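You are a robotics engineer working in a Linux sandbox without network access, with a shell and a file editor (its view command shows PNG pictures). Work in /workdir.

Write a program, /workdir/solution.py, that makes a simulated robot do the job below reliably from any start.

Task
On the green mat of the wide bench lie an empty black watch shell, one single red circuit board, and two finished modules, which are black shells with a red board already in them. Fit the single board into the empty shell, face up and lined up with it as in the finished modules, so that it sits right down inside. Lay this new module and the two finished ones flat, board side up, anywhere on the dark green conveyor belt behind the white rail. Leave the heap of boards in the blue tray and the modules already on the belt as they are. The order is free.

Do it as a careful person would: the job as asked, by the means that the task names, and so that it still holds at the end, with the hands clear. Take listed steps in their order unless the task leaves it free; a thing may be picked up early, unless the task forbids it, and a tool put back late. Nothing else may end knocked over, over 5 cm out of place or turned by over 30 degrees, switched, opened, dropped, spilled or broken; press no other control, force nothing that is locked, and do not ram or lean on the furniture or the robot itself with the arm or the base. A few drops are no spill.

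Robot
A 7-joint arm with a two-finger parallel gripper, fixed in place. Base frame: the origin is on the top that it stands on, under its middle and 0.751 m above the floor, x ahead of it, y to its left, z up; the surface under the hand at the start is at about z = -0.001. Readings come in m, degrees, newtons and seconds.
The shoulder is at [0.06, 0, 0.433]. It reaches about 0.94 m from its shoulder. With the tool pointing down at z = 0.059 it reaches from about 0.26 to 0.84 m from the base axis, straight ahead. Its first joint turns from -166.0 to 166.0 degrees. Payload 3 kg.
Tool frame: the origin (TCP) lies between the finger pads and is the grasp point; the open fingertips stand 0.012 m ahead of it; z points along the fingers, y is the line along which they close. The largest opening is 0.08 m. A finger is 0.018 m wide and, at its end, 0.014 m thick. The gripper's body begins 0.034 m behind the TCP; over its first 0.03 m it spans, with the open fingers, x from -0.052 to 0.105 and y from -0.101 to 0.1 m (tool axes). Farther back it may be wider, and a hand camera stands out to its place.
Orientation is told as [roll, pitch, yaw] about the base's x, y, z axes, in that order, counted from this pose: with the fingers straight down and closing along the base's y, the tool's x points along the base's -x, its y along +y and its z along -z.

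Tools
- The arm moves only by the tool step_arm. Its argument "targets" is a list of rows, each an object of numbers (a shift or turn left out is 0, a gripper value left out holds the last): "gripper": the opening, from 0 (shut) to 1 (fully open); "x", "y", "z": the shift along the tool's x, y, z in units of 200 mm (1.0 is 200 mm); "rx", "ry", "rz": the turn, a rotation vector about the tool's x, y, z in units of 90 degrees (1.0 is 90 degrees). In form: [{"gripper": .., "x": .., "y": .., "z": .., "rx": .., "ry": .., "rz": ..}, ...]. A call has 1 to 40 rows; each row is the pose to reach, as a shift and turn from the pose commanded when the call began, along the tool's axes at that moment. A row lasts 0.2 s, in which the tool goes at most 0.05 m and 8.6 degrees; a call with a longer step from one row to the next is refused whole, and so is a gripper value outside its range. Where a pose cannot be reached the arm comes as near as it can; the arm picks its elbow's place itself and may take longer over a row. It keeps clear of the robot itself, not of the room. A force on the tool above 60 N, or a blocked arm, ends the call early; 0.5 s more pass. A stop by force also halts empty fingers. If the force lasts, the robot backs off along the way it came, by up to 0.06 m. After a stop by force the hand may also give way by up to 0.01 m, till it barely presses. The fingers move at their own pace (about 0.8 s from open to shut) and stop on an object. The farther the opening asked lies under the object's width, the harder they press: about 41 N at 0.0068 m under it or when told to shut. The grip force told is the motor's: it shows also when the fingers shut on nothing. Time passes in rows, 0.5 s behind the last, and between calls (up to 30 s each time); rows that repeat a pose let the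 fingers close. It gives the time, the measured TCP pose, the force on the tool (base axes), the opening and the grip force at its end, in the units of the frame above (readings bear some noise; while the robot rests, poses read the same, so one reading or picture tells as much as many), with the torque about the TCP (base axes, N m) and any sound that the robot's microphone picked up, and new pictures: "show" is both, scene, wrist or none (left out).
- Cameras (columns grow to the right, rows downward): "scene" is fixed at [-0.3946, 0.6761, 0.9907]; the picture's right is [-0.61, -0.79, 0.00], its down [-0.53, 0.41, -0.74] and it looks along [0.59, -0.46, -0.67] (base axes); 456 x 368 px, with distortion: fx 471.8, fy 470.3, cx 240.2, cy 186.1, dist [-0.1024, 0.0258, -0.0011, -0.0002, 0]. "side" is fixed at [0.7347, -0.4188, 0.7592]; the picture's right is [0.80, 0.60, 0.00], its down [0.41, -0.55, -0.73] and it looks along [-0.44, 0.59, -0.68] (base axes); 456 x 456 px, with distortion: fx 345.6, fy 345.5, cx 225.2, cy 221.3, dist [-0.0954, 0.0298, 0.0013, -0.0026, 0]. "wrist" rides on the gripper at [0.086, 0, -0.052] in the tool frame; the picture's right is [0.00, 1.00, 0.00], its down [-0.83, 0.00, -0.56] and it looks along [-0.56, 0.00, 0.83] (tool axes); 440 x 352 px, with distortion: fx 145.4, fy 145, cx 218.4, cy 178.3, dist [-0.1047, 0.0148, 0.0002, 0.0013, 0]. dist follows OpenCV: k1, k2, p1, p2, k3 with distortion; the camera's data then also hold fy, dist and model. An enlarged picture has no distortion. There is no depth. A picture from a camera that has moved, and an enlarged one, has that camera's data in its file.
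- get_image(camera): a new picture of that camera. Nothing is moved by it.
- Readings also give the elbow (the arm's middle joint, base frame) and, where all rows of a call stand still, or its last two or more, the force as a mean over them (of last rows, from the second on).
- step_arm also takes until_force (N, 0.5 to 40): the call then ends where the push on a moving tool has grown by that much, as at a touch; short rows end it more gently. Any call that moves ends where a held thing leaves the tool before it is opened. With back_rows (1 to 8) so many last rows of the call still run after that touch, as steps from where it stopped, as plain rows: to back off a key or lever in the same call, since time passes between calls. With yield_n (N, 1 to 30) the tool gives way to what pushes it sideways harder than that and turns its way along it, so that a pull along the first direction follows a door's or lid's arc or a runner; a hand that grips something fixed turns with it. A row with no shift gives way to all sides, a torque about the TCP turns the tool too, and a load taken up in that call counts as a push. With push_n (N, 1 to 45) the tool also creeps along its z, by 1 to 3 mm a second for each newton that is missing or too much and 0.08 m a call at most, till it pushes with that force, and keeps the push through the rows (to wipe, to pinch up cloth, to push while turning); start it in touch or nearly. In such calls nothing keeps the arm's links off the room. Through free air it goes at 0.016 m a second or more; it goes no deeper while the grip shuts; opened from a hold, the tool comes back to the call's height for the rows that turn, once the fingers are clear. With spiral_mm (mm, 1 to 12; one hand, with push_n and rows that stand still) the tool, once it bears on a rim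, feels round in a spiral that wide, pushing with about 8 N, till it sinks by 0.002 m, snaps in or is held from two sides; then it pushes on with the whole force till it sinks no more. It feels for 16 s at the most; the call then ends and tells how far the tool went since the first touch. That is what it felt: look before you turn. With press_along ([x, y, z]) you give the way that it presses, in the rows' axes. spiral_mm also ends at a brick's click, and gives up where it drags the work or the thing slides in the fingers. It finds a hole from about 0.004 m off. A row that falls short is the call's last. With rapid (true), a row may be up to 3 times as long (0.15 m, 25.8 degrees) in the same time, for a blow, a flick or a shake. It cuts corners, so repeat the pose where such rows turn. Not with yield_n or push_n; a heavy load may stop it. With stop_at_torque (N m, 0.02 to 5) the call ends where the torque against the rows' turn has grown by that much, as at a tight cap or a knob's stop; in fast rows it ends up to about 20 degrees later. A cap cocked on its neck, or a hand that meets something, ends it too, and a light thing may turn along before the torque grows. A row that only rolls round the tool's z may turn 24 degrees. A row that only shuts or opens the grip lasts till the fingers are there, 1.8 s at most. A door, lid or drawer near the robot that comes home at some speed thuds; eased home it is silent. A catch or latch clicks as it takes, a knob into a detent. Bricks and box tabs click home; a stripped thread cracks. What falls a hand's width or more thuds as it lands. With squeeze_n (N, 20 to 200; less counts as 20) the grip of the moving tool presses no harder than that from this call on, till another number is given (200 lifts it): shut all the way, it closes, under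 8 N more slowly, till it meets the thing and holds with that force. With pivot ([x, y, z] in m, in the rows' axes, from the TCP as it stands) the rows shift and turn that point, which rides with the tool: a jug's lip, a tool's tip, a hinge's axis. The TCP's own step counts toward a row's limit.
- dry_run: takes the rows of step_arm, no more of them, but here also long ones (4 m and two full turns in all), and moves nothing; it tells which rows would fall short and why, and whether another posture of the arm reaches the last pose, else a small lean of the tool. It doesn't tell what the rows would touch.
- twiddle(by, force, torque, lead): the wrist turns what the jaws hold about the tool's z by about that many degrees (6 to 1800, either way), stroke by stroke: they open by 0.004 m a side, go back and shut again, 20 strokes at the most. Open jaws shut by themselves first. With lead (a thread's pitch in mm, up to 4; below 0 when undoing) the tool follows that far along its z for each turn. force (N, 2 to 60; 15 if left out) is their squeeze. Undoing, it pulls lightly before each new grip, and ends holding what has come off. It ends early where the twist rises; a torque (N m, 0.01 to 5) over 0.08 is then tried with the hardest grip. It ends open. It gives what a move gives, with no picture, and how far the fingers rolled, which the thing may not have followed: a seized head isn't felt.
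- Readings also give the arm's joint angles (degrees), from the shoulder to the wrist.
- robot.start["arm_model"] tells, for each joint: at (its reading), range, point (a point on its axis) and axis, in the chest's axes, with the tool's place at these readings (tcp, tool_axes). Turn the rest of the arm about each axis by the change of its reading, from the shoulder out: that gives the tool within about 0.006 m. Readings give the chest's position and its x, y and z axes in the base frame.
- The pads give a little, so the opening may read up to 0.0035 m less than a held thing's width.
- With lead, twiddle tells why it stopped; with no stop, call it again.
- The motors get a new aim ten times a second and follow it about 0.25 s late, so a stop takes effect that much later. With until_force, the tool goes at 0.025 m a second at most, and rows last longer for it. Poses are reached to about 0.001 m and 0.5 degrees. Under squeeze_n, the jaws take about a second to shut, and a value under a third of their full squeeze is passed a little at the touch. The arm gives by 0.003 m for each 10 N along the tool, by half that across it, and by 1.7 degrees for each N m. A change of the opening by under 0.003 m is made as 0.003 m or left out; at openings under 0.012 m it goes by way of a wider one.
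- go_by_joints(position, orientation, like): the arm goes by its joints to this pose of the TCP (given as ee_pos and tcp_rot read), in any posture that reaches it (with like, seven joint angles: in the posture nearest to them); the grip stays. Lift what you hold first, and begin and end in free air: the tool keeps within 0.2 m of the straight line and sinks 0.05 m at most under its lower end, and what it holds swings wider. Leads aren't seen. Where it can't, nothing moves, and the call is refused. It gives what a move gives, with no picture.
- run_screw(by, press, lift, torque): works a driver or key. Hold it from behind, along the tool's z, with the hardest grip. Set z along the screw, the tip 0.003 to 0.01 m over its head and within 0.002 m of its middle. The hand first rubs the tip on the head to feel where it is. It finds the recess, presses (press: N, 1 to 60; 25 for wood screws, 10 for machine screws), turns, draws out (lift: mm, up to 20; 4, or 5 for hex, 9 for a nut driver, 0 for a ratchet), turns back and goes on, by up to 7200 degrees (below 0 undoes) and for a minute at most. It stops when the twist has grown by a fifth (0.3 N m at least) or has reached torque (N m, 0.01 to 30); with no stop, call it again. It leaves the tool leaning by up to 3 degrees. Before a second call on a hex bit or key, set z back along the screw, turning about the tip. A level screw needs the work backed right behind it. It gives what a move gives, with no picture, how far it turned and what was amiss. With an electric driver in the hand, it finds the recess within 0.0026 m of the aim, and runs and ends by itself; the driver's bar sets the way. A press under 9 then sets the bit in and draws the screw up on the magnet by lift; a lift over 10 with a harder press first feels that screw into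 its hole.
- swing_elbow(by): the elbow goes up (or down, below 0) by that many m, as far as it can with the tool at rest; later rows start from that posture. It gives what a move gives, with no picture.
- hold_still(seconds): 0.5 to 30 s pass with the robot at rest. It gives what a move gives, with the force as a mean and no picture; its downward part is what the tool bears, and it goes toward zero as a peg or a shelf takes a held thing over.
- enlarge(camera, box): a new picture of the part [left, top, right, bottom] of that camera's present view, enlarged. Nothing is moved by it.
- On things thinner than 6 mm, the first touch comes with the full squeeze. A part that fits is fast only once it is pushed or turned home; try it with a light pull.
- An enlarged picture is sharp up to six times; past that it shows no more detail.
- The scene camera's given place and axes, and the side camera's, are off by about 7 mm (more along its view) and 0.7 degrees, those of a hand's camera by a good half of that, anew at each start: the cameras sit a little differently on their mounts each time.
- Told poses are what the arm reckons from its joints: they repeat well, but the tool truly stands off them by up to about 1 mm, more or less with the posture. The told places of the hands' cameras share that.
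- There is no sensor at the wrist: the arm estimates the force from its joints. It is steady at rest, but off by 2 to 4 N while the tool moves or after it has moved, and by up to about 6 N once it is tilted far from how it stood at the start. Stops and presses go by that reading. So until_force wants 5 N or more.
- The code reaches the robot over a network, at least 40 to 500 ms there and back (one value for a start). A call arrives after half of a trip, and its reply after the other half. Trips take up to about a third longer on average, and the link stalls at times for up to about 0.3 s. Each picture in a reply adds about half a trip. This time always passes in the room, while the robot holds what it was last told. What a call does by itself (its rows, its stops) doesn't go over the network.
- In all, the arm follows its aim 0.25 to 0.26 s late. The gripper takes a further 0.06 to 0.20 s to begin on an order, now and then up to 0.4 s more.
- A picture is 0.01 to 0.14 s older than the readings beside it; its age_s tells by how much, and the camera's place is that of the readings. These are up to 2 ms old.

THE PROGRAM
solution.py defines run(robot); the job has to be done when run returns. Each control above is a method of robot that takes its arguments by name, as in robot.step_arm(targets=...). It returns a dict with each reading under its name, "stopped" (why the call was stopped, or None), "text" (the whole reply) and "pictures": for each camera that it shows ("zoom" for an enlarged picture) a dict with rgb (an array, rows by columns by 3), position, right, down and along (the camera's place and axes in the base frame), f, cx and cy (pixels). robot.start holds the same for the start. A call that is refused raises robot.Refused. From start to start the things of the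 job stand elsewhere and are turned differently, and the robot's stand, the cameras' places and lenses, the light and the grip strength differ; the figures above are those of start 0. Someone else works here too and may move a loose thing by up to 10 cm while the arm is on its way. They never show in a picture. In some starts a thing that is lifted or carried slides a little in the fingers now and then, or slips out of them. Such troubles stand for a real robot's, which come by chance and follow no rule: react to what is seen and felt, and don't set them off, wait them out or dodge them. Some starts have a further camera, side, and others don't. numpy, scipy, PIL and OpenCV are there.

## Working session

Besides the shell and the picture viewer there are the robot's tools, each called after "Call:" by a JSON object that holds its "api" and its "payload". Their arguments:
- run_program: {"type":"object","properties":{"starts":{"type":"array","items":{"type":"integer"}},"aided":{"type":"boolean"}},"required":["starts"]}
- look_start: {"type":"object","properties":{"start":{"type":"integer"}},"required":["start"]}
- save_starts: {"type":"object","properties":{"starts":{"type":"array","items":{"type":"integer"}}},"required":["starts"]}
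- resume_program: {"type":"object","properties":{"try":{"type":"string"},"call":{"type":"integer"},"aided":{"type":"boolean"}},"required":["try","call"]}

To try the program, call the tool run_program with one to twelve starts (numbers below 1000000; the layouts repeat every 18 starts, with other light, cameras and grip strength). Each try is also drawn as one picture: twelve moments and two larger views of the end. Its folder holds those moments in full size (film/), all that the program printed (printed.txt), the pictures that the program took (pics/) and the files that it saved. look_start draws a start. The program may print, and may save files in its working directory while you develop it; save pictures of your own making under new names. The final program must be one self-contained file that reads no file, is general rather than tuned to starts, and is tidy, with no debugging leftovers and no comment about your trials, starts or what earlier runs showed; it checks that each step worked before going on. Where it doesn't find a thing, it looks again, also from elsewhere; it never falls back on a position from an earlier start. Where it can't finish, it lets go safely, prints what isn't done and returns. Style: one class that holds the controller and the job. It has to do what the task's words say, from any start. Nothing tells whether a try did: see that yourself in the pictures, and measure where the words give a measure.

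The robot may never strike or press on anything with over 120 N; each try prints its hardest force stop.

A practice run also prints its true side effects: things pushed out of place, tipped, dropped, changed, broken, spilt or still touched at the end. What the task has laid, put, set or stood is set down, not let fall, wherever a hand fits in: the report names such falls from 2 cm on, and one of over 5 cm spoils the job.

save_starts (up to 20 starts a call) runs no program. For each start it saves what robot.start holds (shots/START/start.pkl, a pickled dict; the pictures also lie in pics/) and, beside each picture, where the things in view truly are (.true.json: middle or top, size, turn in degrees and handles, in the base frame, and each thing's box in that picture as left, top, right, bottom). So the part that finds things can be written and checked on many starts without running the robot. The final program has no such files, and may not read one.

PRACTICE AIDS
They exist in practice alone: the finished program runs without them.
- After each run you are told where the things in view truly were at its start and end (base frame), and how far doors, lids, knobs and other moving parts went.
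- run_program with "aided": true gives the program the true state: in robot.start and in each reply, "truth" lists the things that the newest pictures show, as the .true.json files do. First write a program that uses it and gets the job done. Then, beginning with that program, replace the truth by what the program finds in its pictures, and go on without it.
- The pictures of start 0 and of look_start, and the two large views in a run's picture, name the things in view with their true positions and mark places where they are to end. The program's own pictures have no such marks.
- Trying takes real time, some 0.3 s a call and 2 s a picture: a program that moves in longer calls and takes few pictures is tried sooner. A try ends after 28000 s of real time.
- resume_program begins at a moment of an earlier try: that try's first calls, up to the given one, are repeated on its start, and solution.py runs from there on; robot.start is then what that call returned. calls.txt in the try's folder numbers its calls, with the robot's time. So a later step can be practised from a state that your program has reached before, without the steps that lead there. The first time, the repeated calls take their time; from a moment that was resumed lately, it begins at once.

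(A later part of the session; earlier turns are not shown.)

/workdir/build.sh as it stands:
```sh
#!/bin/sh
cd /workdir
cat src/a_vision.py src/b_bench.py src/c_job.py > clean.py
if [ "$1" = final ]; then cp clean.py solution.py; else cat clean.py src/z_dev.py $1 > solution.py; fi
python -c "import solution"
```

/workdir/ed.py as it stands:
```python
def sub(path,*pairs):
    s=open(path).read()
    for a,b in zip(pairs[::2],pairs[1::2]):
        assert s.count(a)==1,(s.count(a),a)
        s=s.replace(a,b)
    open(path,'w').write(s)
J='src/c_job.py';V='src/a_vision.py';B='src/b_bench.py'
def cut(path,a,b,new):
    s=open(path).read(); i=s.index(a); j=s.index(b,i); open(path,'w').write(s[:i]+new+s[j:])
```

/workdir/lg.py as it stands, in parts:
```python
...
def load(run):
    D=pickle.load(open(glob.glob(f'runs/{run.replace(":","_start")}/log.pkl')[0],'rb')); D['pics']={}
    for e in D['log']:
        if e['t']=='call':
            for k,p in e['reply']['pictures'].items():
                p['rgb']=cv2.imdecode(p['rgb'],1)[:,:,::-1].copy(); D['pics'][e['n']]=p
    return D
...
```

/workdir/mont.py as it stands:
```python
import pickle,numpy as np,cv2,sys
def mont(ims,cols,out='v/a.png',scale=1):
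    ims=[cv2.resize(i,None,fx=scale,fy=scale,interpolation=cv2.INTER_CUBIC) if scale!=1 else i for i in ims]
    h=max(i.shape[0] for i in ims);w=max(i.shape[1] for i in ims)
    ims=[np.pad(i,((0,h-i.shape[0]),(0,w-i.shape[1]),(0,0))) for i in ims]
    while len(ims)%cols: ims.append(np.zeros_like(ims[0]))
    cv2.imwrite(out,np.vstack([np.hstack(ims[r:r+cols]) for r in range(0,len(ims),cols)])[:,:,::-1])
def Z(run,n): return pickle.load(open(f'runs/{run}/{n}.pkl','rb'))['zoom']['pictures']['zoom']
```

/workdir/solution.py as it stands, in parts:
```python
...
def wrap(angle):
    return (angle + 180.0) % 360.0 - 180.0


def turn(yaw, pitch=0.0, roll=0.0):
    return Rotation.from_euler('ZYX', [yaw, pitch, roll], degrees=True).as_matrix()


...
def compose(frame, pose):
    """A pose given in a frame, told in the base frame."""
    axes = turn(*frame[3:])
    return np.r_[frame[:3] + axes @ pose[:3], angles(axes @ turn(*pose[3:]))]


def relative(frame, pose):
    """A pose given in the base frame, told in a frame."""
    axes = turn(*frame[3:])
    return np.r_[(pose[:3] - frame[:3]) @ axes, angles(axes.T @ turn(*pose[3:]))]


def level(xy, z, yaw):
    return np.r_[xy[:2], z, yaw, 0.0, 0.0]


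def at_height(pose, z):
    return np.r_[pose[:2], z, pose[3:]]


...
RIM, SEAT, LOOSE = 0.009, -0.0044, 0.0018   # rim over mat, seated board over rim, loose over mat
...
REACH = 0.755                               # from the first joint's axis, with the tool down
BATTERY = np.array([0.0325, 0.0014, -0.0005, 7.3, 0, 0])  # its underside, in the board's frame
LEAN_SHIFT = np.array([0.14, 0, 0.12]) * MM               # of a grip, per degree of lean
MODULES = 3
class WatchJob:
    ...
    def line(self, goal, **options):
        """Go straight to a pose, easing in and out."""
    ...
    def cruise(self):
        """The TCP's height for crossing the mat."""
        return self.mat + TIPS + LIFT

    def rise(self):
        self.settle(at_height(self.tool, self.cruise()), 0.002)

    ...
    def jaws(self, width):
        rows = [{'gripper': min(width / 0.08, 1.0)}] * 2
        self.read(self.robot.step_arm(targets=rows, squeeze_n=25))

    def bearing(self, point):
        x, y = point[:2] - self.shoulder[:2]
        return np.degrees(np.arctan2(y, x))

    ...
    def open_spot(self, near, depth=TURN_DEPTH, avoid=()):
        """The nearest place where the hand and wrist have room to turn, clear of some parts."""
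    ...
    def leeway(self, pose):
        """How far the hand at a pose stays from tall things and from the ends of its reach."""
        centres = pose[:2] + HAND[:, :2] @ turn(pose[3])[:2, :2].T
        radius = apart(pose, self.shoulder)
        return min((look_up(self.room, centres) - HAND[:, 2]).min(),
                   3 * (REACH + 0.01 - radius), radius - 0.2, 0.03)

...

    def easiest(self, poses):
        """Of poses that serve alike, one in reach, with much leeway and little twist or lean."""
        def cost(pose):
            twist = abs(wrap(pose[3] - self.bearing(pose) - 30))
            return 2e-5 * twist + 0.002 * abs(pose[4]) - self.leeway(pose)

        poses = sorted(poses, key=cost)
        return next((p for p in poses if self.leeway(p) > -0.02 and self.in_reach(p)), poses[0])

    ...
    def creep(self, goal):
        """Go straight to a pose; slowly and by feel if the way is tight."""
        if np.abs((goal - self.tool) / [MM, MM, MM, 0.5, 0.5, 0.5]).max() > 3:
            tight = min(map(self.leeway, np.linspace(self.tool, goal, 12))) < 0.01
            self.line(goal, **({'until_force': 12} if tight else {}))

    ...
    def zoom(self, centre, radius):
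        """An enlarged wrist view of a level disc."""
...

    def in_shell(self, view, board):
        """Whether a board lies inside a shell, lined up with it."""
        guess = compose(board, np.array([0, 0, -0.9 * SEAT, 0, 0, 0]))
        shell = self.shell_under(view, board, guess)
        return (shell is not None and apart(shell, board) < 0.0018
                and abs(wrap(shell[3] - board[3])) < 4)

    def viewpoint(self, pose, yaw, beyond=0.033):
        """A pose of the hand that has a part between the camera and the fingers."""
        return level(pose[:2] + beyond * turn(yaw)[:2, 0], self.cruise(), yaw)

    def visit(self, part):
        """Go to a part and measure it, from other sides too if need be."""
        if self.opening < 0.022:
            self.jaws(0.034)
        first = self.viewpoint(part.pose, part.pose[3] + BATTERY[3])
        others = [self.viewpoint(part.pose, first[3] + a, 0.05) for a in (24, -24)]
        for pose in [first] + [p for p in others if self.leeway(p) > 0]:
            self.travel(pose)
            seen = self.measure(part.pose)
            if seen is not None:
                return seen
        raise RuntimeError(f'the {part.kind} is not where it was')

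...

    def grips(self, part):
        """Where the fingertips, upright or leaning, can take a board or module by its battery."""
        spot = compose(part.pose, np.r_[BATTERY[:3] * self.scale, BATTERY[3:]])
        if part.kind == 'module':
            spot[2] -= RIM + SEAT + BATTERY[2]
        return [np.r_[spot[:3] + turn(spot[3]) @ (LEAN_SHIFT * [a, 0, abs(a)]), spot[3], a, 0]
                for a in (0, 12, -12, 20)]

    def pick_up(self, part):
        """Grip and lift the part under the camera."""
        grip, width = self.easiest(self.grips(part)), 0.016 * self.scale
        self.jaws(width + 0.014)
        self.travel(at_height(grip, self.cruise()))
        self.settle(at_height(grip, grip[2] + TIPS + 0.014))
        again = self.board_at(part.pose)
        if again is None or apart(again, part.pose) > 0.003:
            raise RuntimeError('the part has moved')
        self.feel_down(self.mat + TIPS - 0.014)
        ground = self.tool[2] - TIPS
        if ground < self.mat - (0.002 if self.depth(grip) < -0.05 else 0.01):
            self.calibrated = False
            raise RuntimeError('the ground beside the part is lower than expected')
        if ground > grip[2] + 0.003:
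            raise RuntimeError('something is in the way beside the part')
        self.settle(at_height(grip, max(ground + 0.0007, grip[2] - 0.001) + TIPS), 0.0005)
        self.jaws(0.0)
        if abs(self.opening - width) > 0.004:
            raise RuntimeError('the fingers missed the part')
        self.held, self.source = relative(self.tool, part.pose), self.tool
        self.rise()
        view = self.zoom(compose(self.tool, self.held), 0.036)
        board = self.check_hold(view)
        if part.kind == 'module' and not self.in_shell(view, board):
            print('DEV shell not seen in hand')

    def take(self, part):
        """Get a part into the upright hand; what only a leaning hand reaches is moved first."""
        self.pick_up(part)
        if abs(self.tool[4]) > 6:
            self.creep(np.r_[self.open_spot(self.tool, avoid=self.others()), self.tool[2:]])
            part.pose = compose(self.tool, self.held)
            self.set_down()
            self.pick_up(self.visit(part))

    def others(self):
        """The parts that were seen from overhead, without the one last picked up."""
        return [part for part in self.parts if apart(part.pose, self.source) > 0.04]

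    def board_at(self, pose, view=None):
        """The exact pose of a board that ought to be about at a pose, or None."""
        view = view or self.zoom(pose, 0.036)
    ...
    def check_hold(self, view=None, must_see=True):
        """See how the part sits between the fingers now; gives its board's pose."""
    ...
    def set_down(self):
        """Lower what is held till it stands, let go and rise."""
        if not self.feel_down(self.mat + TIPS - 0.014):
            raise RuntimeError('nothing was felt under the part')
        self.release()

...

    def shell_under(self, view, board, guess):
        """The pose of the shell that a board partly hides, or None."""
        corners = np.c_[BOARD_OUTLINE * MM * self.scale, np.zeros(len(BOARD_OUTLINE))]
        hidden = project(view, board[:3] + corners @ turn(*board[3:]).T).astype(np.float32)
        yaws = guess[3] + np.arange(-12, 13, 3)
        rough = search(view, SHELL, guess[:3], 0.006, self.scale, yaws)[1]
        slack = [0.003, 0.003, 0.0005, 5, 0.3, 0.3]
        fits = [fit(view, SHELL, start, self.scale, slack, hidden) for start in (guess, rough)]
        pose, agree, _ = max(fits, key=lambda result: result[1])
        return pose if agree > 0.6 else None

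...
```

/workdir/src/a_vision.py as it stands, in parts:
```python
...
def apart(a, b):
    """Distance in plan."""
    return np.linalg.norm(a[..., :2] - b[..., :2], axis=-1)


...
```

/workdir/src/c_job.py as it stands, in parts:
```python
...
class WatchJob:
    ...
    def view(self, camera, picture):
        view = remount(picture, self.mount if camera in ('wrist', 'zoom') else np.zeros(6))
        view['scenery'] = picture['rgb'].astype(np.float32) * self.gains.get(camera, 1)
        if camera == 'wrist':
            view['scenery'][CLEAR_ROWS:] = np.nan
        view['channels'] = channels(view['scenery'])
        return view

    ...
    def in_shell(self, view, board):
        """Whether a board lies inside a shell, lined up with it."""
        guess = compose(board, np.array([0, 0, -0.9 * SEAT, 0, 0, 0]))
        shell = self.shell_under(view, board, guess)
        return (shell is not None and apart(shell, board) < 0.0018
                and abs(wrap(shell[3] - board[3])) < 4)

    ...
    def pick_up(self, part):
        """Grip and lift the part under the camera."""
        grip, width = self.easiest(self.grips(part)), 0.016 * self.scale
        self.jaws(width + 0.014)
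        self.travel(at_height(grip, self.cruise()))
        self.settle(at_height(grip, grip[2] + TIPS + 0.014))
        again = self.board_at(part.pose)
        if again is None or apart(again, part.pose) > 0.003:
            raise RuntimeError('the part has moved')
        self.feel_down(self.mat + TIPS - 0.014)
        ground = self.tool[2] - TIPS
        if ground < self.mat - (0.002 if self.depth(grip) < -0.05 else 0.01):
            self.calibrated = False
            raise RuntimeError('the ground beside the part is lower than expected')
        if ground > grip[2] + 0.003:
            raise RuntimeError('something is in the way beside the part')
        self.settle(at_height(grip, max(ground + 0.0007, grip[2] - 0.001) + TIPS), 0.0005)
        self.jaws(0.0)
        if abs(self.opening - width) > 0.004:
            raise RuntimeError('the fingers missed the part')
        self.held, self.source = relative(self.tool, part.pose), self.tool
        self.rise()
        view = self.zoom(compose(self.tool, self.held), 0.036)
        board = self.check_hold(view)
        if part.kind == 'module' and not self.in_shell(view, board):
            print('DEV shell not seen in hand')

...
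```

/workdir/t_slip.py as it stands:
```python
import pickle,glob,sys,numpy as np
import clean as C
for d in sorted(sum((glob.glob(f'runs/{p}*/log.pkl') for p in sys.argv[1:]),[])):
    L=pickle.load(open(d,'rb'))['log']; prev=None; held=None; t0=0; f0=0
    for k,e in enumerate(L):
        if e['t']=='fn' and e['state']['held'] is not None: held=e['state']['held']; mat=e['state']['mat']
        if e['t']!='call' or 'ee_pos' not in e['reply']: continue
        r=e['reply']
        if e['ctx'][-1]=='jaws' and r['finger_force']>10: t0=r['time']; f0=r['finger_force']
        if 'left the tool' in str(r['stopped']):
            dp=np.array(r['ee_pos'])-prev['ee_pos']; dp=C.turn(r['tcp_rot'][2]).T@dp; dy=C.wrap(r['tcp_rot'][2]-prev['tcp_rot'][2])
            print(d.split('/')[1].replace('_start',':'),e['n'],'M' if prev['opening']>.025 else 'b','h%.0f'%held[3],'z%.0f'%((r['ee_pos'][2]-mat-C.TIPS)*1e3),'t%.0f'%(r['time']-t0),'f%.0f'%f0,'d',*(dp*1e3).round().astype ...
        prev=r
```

```bash
cd /workdir && python tr.py 028:59 028:4 028:35 028:62 028:13 028:3 | cut -c1-220; python t_slip.py 028; python t_land.py 028; python lg.py 028:35 140 185 | cut -c1-230; python - <<'E'
from lg import *
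D=load('028:35')
for e in D['log']:
    if e['t']=='call' and e['name']=='dry_run' and 140<e['n']<165: print(e['n'],e['reply']['text'][:500])
E
```

```text
== 028:59
37 cal [4.3 4.5 -1.1|-0.1 0.1 0.0] 0.995 [1.05 1.02] [0.97 0.91]
51 find_shell/travel 20 stopped in row 11: the held thing left the tool; t
clear (-0.002, 'press', 167)
== 028:4
35 cal [1.1 -2.7 -3.9|-0.0 0.1 -0.0] 1.001 [1.01 1.11] [1.02 1.05]
clear (0.031, 'shelf', 104)
== 028:35
35 cal [-4.3 -3.1 2.9|-0.1 0.0 0.1] 1.003 [1.03 1.06] [1.02 1.08]
152 a pose is out of reach 142:fB0.79 142:sS0.87 142:fS0.85 142:fS0.85
180 a pose is out of reach 170:fB0.79 170:sS0.87 170:fS0.83 170:fS0.83
206 a pose is out of reach 196:fB0.78 196:sS0.88 196:fS0.87 196:fS0.87
232 a pose is out of reach 222:fB0.78 222:sS0.88 222:fS0.88 222:fS0.87
258 a pose is out of reach 248:fB0.78 248:sS0.87 248:fS0.85 248:fS0.85
284 a pose is out of reach 274:fB0.79 274:sS0.89 274:fS0.86 274:fS0.86
310 a pose is out of reach 300:fB0.78 300:sS0.88 300:fS0.87 300:fS0.86
336 a pose is out of reach 326:fB0.79 326:sS0.87 326:fS0.85 326:fS0.85
clear (0.031, 'press', 150)
== 028:62
35 cal [-0.5 0.5 -7.0|-0.1 -0.1 0.2] 1.002 [1.   0.89] [0.95 0.93]
49 find_shell/travel 19 stopped in row 7: the held thing left the tool; th
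136 deliver/travel 14 stopped in row 7: the held thing left the tool; th
clear (0.034, 'shelf', 203)
== 028:13
34 cal [-0.4 3.5 3.0|-0.1 -0.1 0.1] 0.999 [0.99 1.  ] [1.06 1.08]
104 pick_up/rise 3 stopped in row 3: the held thing left the tool; th
clear (-0.01, 'press', 179)
== 028:3
35 cal [2.9 1.1 -1.8|-0.0 0.2 -0.2] 1.004 [1.07 0.94] [1.04 0.95]
51 find_shell/travel 20 stopped in row 17: the held thing left the tool; t
clear (0.039, 'shelf', 140)
028:13 104 b h-7 z26 t2 f22 d 0 0 27 0 o8.4 
028:3 51 b h-7 z26 t6 f22 d 94 67 0 114 o8.4 
028:59 51 b h-8 z26 t5 f23 d 21 74 1 75 o0.0 
028:62 49 b h-7 z26 t8 f22 d 18 -11 0 46 o0.0 
028:62 136 b h-7 z25 t7 f23 d -87 -21 -1 -0 o0.3 
028:13 104 w16 f22 off path 5 mm, behind stop 0, yaw diff -1 None
028:3 51 w16 f22 off path 1 mm, behind stop 9, yaw diff -1 None
028:59 51 w16 f23 off path 0 mm, behind stop 7, yaw diff -0 None
028:62 49 w16 f22 off path 1 mm, behind stop 11, yaw diff -2 None
028:62 136 w16 f23 off path 2 mm, behind stop 25, yaw diff 1 None
140 t256 step visit/travel  [271.9 292.7 36.7|-72.9 0.3 -0.2] o26.0 F [0 1 0] q357 [ -10  -49 -192]   
141 t259 step visit/travel {'until_force': 12} [241.7 251.9 36.6|-72.6 -0.1 -0.5] o26.0 F [1 0 0] q357 [ -23  -50 -188]   
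   142 shell_under  -> [216.1 248.4 5.3|-81.5 0.4 0.3] 
   142 measure  -> module [216.2 247.8 0.9|278.5 1.1 0.7] 
147 t263 step pick_up/jaws  [241.7 252.0 36.6|-72.6 -0.1 -0.5] o29.9 F [1 0 0] q357 [ -23  -50 -188]   
148 t264 step pick_up/travel {'until_force': 12} [241.7 252.0 36.6|-72.6 -0.1 -0.5] o29.9 F [1 0 0] q357 [ -23  -50 -188]   
149 t266 step take/pick_up  [241.7 252.0 36.6|-72.6 -0.1 -0.5] o29.9 F [1 0 0] q357 [ -23  -50 -188]   
150 t267 step take/pick_up  [241.2 251.0 36.6|-72.6 -0.1 -0.5] o29.9 F [1 0 0] q357 [ -23  -50 -188]   
151 t268 step take/pick_up  [241.2 251.0 36.6|-72.6 -0.1 -0.5] o29.9 F [1 0 0] q357 [ -23  -50 -188]   
152 t269 step take/pick_up  [241.2 251.0 36.6|-72.6 -0.1 -0.5] o29.9 F [1 0 0] q357 [ -23  -50 -188]   
   152 deliver  -> raised a pose is out of reach 
   152 work  -> raised a pose is out of reach 
153 t270 step release/jaws  [241.2 251.0 36.6|-72.6 -0.1 -0.5] o39.9 F [1 0 0] q357 [ -23  -50 -188]   
154 t272 step overhead/travel  [272.3 292.5 36.1|-72.6 -0.1 0.2] o39.9 F [-1 -1  0] q357 [ -12  -55 -186]   
155 t277 step overhead/travel  [329.4 314.3 34.5|143.7 -0.1 0.0] o39.9 F [0 0 1] q357 [   1   11 -104]   
156 t282 step overhead/travel  [388.3 336.4 35.8|-2.6 0.1 0.1] o39.9 F [ 0  2 -1] q357 [-20  62   3]   
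157 t285 step overhead/travel  [415.7 348.0 35.5|-72.5 0.2 0.2] o39.9 F [ 0 -1  0] q357 [-30  68  70]   
158 t289 step survey/overhead  [416.3 350.0 399.9|44.2 0.1 -0.4] o39.9 F [ 0  0 -1] q357 [-59 -13  10]   
159 t290 step survey/overhead  [439.8 347.4 399.9|42.7 0.4 0.0] o39.9 F [-1  0  0] q357 [-63  -8   6]   
   161 survey  -> module [213.0 249.0 -0.3|280.0 0.0 0.0] 
162 t293 step work/come_down  [415.2 348.4 399.9|44.3 -0.2 0.0] o39.9 F [ 2  0 -1] q357 [-58 -13  10]   
163 t296 go_b come_down/take_posture  [416.1 348.0 400.3|44.3 0.2 0.1] o39.9 F [-1  0  2] q357 [1 0 0]   
164 t299 step work/come_down  [417.1 348.5 45.4|44.2 -0.2 -0.2] o39.9 F [ 1 -1  0] q357 [ 0 -3  2]   
165 t301 step travel/rise  [417.0 348.6 35.1|44.3 -0.2 -0.2] o39.9 F [1 0 2] q357 [ 0 -3  2]   
166 t305 step visit/travel  [272.0 291.9 35.8|-72.8 0.0 0.0] o39.9 F [ 1  0 -1] q357 [12 57 78]   
167 t307 go_b pose_elbow/take_posture  [272.5 292.0 36.1|-72.6 0.0 0.0] o39.9 F [ 1 -1  0] q357 [ 9 38 95]   
168 t309 go_b pose_elbow/take_posture  [272.4 292.2 35.9|-72.6 0.0 0.0] o39.9 F [1 0 0] q357 [ 9 38 95]   
169 t312 step visit/travel {'until_force': 12} [242.6 248.3 35.2|-72.6 0.0 0.0] o39.9 F [1 0 0] q357 [17 35 95]   
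   170 shell_under  -> [216.1 248.4 5.5|-81.6 0.4 0.2] 
   170 measure  -> module [216.2 247.9 1.1|278.5 1.0 0.4] 
175 t316 step pick_up/jaws  [242.8 248.5 35.2|-72.6 0.0 0.0] o29.6 F [1 1 0] q357 [17 35 95]   
176 t317 step pick_up/travel {'until_force': 12} [242.8 248.5 35.2|-72.6 0.0 0.0] o29.6 F [1 1 0] q357 [17 35 95]   
177 t318 step take/pick_up  [242.8 248.5 35.2|-72.6 0.0 0.0] o29.6 F [1 0 0] q357 [17 35 95]   
178 t320 step take/pick_up  [242.8 248.5 35.2|-72.6 0.0 0.0] o29.6 F [1 0 0] q357 [17 35 95]   
179 t321 step take/pick_up  [242.8 248.5 35.2|-72.6 0.0 0.0] o29.6 F [1 1 0] q357 [17 35 95]   
180 t322 step take/pick_up  [242.8 248.5 35.2|-72.6 0.0 0.0] o29.6 F [1 0 0] q357 [17 35 95]   
   180 deliver  -> raised a pose is out of reach 
   180 work  -> raised a pose is out of reach 
181 t323 step release/jaws  [242.7 248.4 35.1|-72.6 0.0 0.0] o39.6 F [1 0 0] q357 [17 35 95]   
182 t325 step overhead/travel  [272.2 292.6 35.6|-72.6 -0.1 -0.1] o39.6 F [-1 -2  0] q357 [ 9 39 94]   
183 t327 step overhead/travel  [417.0 346.5 36.0|-72.6 -0.1 -0.2] o39.6 F [-2 -1  0] q357 [-8 32 93]   
184 t331 step survey/overhead  [415.0 344.3 399.9|43.7 -0.6 -0.1] o39.6 F [ 0  0 -1] q357 [-10  -2   2]   
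185 t333 step survey/overhead  [440.2 347.4 399.9|42.6 0.3 0.1] o39.6 F [ 0 -1  0] q357 [-11  -1   0]   
143 would fall short: row 38, 39, 40 (row 38: the arm would meet the robot's body; short by 0.015 m and 0.0 degrees; no clear posture reaches the last pose from here; it does with the tool turned by [-8.0, 29.0, 0.0] degrees about the base axes)
144 would fall short: row 37, 38, 39, 40 (row 37: the arm would meet the robot's body; short by 0.003 m and 0.0 degrees; no clear posture reaches the last pose from here; it does with the tool turned by [-8.0, 28.0, -6.0] degrees about the base axes)
145 would fall short: row 37, 38, 39, 40 (row 37: the arm would meet the robot's body; short by 0.004 m and 1.0 degrees; no clear posture reaches the last pose from here; it does with the tool turned by [-8.0, 28.0, 6.0] degrees about the base axes)
146 would fall short: row 37, 38, 39, 40 (row 37: joint 6, 7 at its end (1 is at the shoulder); short by 0.009 m and 2.0 degrees; no clear posture reaches the last pose from here; it does with the tool turned by [-8.0, 27.0, 10.0] degrees about the base axes)
```

```bash
cd /workdir && python lg.py 028:13 160 186 | cut -c1-200; python lg.py 028:59 158 172 | cut -c1-200;  python tr.py 010:13 023:59 009:5 021:49 | grep -v cal | grep "==\|clear"
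```

```text
160 t272 step set_down/feel_down {'until_force': 6} [684.4 -205.5 2.1|145.2 -0.5 -0.4] o16.0 F [0 1 2] q357 [   4   -7 -160]  stopped in row 3: the force on the tool changed by as much as was asked; t
161 t273 step release/jaws  [684.5 -205.5 2.1|145.2 -0.5 -0.4] o26.0 F [0 1 1] q357 [   4   -7 -160]   
162 t275 step release/rise  [684.0 -204.6 31.5|145.2 -0.5 -0.4] o26.0 F [ 0  2 -2] q357 [   5   -7 -160]   
   163 shell_under  -> [709.7 -226.6 -2.9|137.4 0.7 0.7] 
   163 measure  -> module [709.8 -226.5 -6.9|137.3 1.0 0.7] 
164 t278 step visit/travel  [563.9 -84.5 31.0|145.0 0.2 -0.1] o26.0 F [0 1 1] q357 [   2  -10 -147]   
165 t281 step visit/travel  [408.0 91.6 32.5|-112.7 -0.2 -0.1] o26.0 F [1 2 1] q357 [ -12  -55 -186]   
166 t283 go_b pose_elbow/take_posture  [408.2 91.5 32.4|-112.8 -0.2 -0.1] o26.0 F [1 2 0] q357 [ -10  -42 -197]   
167 t284 go_b pose_elbow/take_posture  [408.1 91.6 32.3|-112.8 -0.2 -0.1] o26.0 F [1 2 0] q357 [ -10  -42 -197]   
168 t287 step visit/travel  [300.1 70.3 32.2|-112.8 0.0 0.0] o26.0 F [3 2 1] q357 [  13 -133 -119] ('press', (-0.006, 'j6'))  
   169 shell_under  -> [310.3 99.0 1.9|-119.7 -0.0 0.6] 
   169 measure  -> module [310.1 98.7 -2.4|240.3 0.0 0.9] 
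171 t289 step pick_up/jaws  [300.3 70.4 32.0|-112.8 -0.1 -0.2] o30.0 F [3 2 0] q357 [  12 -132 -119] ('press', (-0.006, 'j6'))  
172 t290 step pick_up/travel  [295.6 69.5 31.2|-112.3 0.0 0.3] o30.0 F [3 2 0] q357 [  13 -134 -118] ('press', (-0.009, 'j6'))  
173 t292 step take/pick_up  [294.9 69.7 19.5|-112.2 -0.1 -0.2] o30.0 F [2 1 1] q357 [  13 -135 -118] ('press', (-0.008, 'j6'))  
   174 board_at  -> [310.4 98.6 -2.1|240.2 0.4 0.4] 
175 t295 step pick_up/feel_down {'until_force': 6} [294.4 70.0 6.0|-112.2 -0.1 -0.1] o30.0 F [ 1  2 -1] q357 [  14 -136 -117] ('press', (-0.007, 'j6')) stopped in row 10: the force on the tool changed
176 t296 step pick_up/feel_down {'until_force': 6} [294.4 70.0 6.0|-112.2 -0.1 -0.1] o30.0 F [ 0  2 -1] q357 [  14 -136 -117] ('press', (-0.007, 'j6')) stopped in row 2: the force on the tool changed 
177 t297 step take/pick_up  [295.7 69.8 6.9|-112.7 0.4 -0.3] o30.0 F [ 2  1 -1] q357 [  14 -137 -116] ('press', (-0.008, 'j6'))  
178 t300 step pick_up/jaws  [295.6 69.8 6.7|-112.7 0.3 -0.3] o16.1 F [ 2  1 -1] q357 [  14 -137 -116] ('press', (-0.008, 'j6'))  
179 t301 step pick_up/rise  [295.2 69.4 31.4|-112.7 0.3 -0.3] o16.1 F [ 0  1 -2] q357 [  13 -135 -118] ('press', (-0.01, 'j6'))  
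   180 board_at  -> [310.6 98.4 22.3|-119.9 0.4 0.2] 
   180 shell_under  -> [310.7 98.5 26.3|-120.1 -0.1 -0.3] 
   180 belt_place  -> [817.8 -108.1 18.9|137.5 0.0 0.0] 
181 t305 step deliver/travel  [409.0 92.5 32.4|-112.8 -0.1 0.4] o16.1 F [-1  1 -2] q357 [ -12  -82 -160]   
182 t310 step deliver/travel  [671.6 33.2 31.5|145.0 0.0 -0.2] o16.1 F [-1  2 -1] q357 [  10  -20 -129]   
183 t313 step deliver/travel  [792.2 -87.3 27.3|144.6 -0.1 -0.1] o16.1 F [1 3 0] q357 [  13  -17 -144]   
   184 board_at  -> [817.3 -108.1 18.3|137.3 0.2 0.3] 
185 t315 step work/deliver  [792.9 -87.4 19.8|144.7 -0.4 -0.5] o16.1 F [ 2  3 -1] q357 [  13  -17 -144]   
186 t318 step set_down/feel_down {'until_force': 6} [793.4 -87.5 1.9|144.5 -0.1 -0.4] o16.1 F [1 1 0] q357 [  13  -17 -144]  stopped in row 13: the force on the tool changed by as much as was asked; t
158 t252 step set_down/feel_down {'until_force': 6} [683.7 -231.5 7.0|140.6 -0.7 -0.3] o15.8 F [ 0 -1  0] q357 [   2   -3 -160]  stopped in row 4: the force on the tool changed by as much as was asked
159 t253 step set_down/feel_down {'until_force': 6} [683.5 -231.3 7.5|140.6 -1.4 -0.5] o15.8 F [ 0 -1  2] q357 [   3   -3 -160]  stopped in row 3: the force on the tool changed by as much as was asked
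160 t254 step release/jaws  [683.5 -231.2 7.4|140.6 -1.4 -0.5] o25.9 F [ 0 -1  1] q357 [   3   -3 -160]   
161 t256 step release/rise  [683.1 -230.8 35.8|140.6 -1.3 -0.5] o25.9 F [-2 -1  1] q357 [   3   -3 -160]   
   162 shell_under  -> [706.7 -254.0 1.9|132.2 1.0 0.7] 
   162 measure  -> module [706.8 -254.0 -2.3|132.2 1.2 0.9] 
163 t258 step visit/travel  [576.0 -100.6 37.0|140.4 0.1 0.0] o25.9 F [ 0 -2  3] q357 [   1   -3 -149]   
164 t262 step visit/travel  [398.7 123.9 36.6|-116.5 0.2 0.0] o25.9 F [-1  0  2] q357 [ -11  -48 -183]   
165 t264 go_b pose_elbow/take_posture  [398.8 124.1 36.2|-116.6 0.2 -0.1] o25.9 F [0 0 0] q357 [  -9  -34 -194]   
166 t264 go_b pose_elbow/take_posture  [398.8 124.1 36.1|-116.6 0.2 0.0] o25.9 F [1 0 0] q357 [  -9  -34 -194]   
167 t266 step visit/travel  [324.6 75.6 36.8|-116.6 0.1 0.1] o25.9 F [-1 -2  2] q357 [ -24  -37 -192] ('press', (-0.002, 'j6'))  
   168 shell_under  -> [340.5 105.9 5.8|-124.5 0.6 0.3] 
   168 measure  -> module [340.3 105.7 1.6|235.5 0.8 0.5] 
170 t268 step pick_up/jaws  [324.3 76.0 36.8|-116.6 0.0 0.1] o29.9 F [-2 -1  3] q357 [ -24  -37 -192] ('press', (-0.001, 'j6'))  
171 t269 step take/pick_up  [322.8 78.5 23.0|-117.1 -0.1 0.1] o29.9 F [-3 -1  3] q357 [ -23  -36 -192] ('press', (-0.001, 'j6'))  
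   172 board_at  -> [340.3 105.7 1.8|235.4 1.1 0.3] 
== 010:13
clear (0.015, 'press', 136)
== 023:59
clear (0.024, 'press', 215)
== 009:5
clear (0.016, 'shelf', 467)
== 021:49
clear (0.026, 'shelf', 136)
```

```bash
cd /workdir && cat > t_inshell.py <<'E'
from lg import *
import os, clean as C
for d in sorted(sum((glob.glob(f'runs/{r}_*') for r in sys.argv[1:]),[])):
    L=pickle.load(open(d+'/log.pkl','rb'))['log']; n=0; s=''
    for i,e in enumerate(L):
        n=e.get('n',n)
        if e['t']=='fn' and e['name']=='in_shell' and 'measure' not in e['ctx']:
            b=e['args'][1]; f=[x for x in L[i-4:i] if x['t']=='fn' and x['name']=='fit']
            best=max(f,key=lambda x:x['out'][1])
            s+=' | %d %s %.2f d%.1f'%(n,'Y' if e['out'] else 'NO',best['out'][1],C.apart(best['out'][0],b)*1000)
    print(d[5:],s)
E
python t_inshell.py 028
```

```text
028_start13  | 129 Y 0.75 d0.1 | 154 NO 0.59 d0.3 | 180 Y 0.88 d0.2
028_start3  | 131 Y 0.78 d0.2 | 155 Y 0.74 d0.5 | 181 Y 0.86 d0.3
028_start35  | 102 Y 0.73 d0.6 | 127 Y 0.73 d1.0
028_start4  | 99 Y 0.75 d0.5 | 127 Y 0.79 d0.8 | 153 Y 0.82 d0.4
028_start59  | 125 Y 0.88 d0.2 | 151 Y 0.76 d0.4 | 177 Y 0.86 d0.3
028_start62  | 133 Y 0.84 d0.5 | 164 Y 0.79 d0.7 | 194 Y 0.92 d0.5 | 218 Y 0.86 d0.4
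```

```bash
cd /workdir && cat > t_bare.py <<'E'
from lg import *
import os, clean as C
out=[]
for d in sorted(sum((glob.glob(f'runs/{r}_*') for r in sys.argv[1:]),[])):
    D=load(os.path.basename(d).replace('_start',':')); L=D['log']; n=0
    for i,e in enumerate(L):
        n=e.get('n',n)
        if e['t']=='fn' and e['name']=='check_hold' and e['ctx'][-1] in('pick_up','take') and 'deliver' not in e['ctx'] and isinstance(e['out'],np.ndarray):
            st=e['state']; j=object.__new__(C.WatchJob); j.mount=st['mount']; j.gains=st.get('gains',{}); j.scale=st['scale']
            v=j.view('zoom',D['pics'][n]); b=e['out']
            res=[]; f0=C.fit
            def f(*a,**k): r=f0(*a,**k); res.append(r); return r
            C.fit=f; j.in_shell(v,b); C.fit=f0
            best=max(res,key=lambda r:r[1]); out.append('%.2f/%.1f'%(best[1],C.apart(best[0],b)*1000))
print(sorted(out))
E
python t_bare.py 021 023 028
```

```text
['0.03/5.7', '0.06/1.5', '0.06/2.3', '0.06/2.7', '0.07/1.0', '0.07/2.4', '0.08/1.7', '0.08/6.1', '0.08/6.3', '0.10/7.2', '0.12/4.0', '0.12/5.0', '0.14/7.1', '0.15/0.8', '0.15/1.2', '0.17/7.0', '0.18/8.3', '0.19/3.3', '0.19/4.0', '0.19/7.0', '0.21/1.0', '0.26/7.0', '0.31/1.8', '0.32/6.6']
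```

```bash
cd /workdir && python - <<'E'
from ed import *
sub(J,"""BATTERY = np.array([0.0325, 0.0014, -0.0005, 7.3, 0, 0])  # its underside, in the board's frame
""","""BATTERY = np.array([0.0325, 0.0014, 0, 7.3, 0, 0])        # in the board's frame
SHELL_GRIP = np.array([0.0095, 0, 0, 0, 0, 0])            # clear of the motor
""",
"first = self.viewpoint(part.pose, part.pose[3] + BATTERY[3])","first = self.viewpoint(part.pose, self.best_grip(part)[3])",
'''    def easiest(self, poses):
        """Of poses that serve alike, one in reach, with much leeway and little twist or lean."""
        def cost(pose):
            twist = abs(wrap(pose[3] - self.bearing(pose) - 30))
            return 2e-5 * twist + 0.002 * abs(pose[4]) - self.leeway(pose)
''','''    def easiest(self, poses, favourite=None):
        """Of poses that serve alike, one in reach, with much room and little twist or lean."""
        def cost(pose):
            twist = abs(wrap(pose[3] - self.bearing(pose) - 30))
            folded = max(0.33 - apart(pose, self.shoulder), 0)
            return (2e-5 * twist + 0.002 * pose[4] + folded - self.leeway(pose)
                    - 0.012 * (pose is favourite))
''',
'''    def in_shell(self, view, board):
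        """Whether a board lies inside a shell, lined up with it."""
        guess = compose(board, np.array([0, 0, -0.9 * SEAT, 0, 0, 0]))
        shell = self.shell_under(view, board, guess)
''','''    def in_shell(self, view, board, least=0.6):
        """Whether a board lies inside a shell, lined up with it."""
        guess = compose(board, np.array([0, 0, -0.9 * SEAT, 0, 0, 0]))
        shell = self.shell_under(view, board, guess, least)
''',
"def shell_under(self, view, board, guess):","def shell_under(self, view, board, guess, least=0.6):",
"return pose if agree > 0.6 else None","return pose if agree > least else None")
cut(J,"    def grips(self, part):","        self.jaws(width + 0.014)",'''    def best_grip(self, part):
        """Where the fingertips take a part: by its battery, or else across its shell."""
        def place(offset):
            underside = -0.0005 if part.kind == 'board' else -RIM - SEAT
            return compose(part.pose, level(offset * self.scale, underside, offset[3]))

        battery, shell = place(BATTERY), place(SHELL_GRIP)
        if part.kind == 'board':
            return battery
        grips = [np.r_[shell[:3] + turn(yaw) @ LEAN_SHIFT * lean, yaw, lean, 0]
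                 for yaw in (shell[3], shell[3] + 180) for lean in (0, 12, 20)]
        return self.easiest([battery] + grips, battery)

    def grip(self, part):
        """Shut the fingers on the part under the camera; tells whether they hold its battery."""
        grip = self.best_grip(part)
        by_battery = apart(grip, part.pose) > 0.02
        width = (0.016 if by_battery else 0.033) * self.scale
''')
cut(J,"        self.held, self.source = relative(","    def others(self):",'''        self.held, self.source = relative(self.tool, part.pose), self.tool
        return by_battery

    def take(self, part):
        """Lift a part. A shell's low, bevelled wall holds poorly, so a module whose battery is
        hard to reach is first drawn out into the open, close over the mat."""
        if not self.grip(part):
            crowded = any(apart(other.pose, self.tool) < 0.18 for other in self.others())
            self.line(at_height(self.tool, self.cruise() if crowded else self.tool[2] + 0.005))
            self.creep(np.r_[self.open_spot(self.tool, avoid=self.others()), self.tool[2:]])
            part.pose = compose(self.tool, self.held)
            self.set_down()
            part.pose = self.visit(part).pose
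            self.grip(part)
        self.rise()
        view = self.zoom(compose(self.tool, self.held), 0.036)
        board = self.check_hold(view)
        if part.kind == 'module' and not self.in_shell(view, board, 0.4):
            self.snapped = self.fitted = False
            raise RuntimeError('a board has come up without its shell')

''')
E
./build.sh; grep -n "grips\|pick_up" solution.py; sed -i 's/'"'"'M'"'"' if prev\[.opening.\]>.025 else '"'"'b'"'"'/"S" if prev["opening"]>.025 else "M" if "deliver" in e["ctx"] else "b"/' t_slip.py; python t_slip.py 028
```

```text
890:        grips = [np.r_[shell[:3] + turn(yaw) @ LEAN_SHIFT * lean, yaw, lean, 0]
892:        return self.easiest([battery] + grips, battery)
1272:    skip = 'attempt read rows others grips nearby bearing on_bench along depth grid open_spot leeway easiest view viewpoint all_found carrying run step line creep settle'.split()
028:13 104 M h-7 z26 t2 f22 d 0 0 27 0 o8.4 
028:3 51 b h-7 z26 t6 f22 d 94 67 0 114 o8.4 
028:59 51 b h-8 z26 t5 f23 d 21 74 1 75 o0.0 
028:62 49 b h-7 z26 t8 f22 d 18 -11 0 46 o0.0 
028:62 136 M h-7 z25 t7 f23 d -87 -21 -1 -0 o0.3 
```

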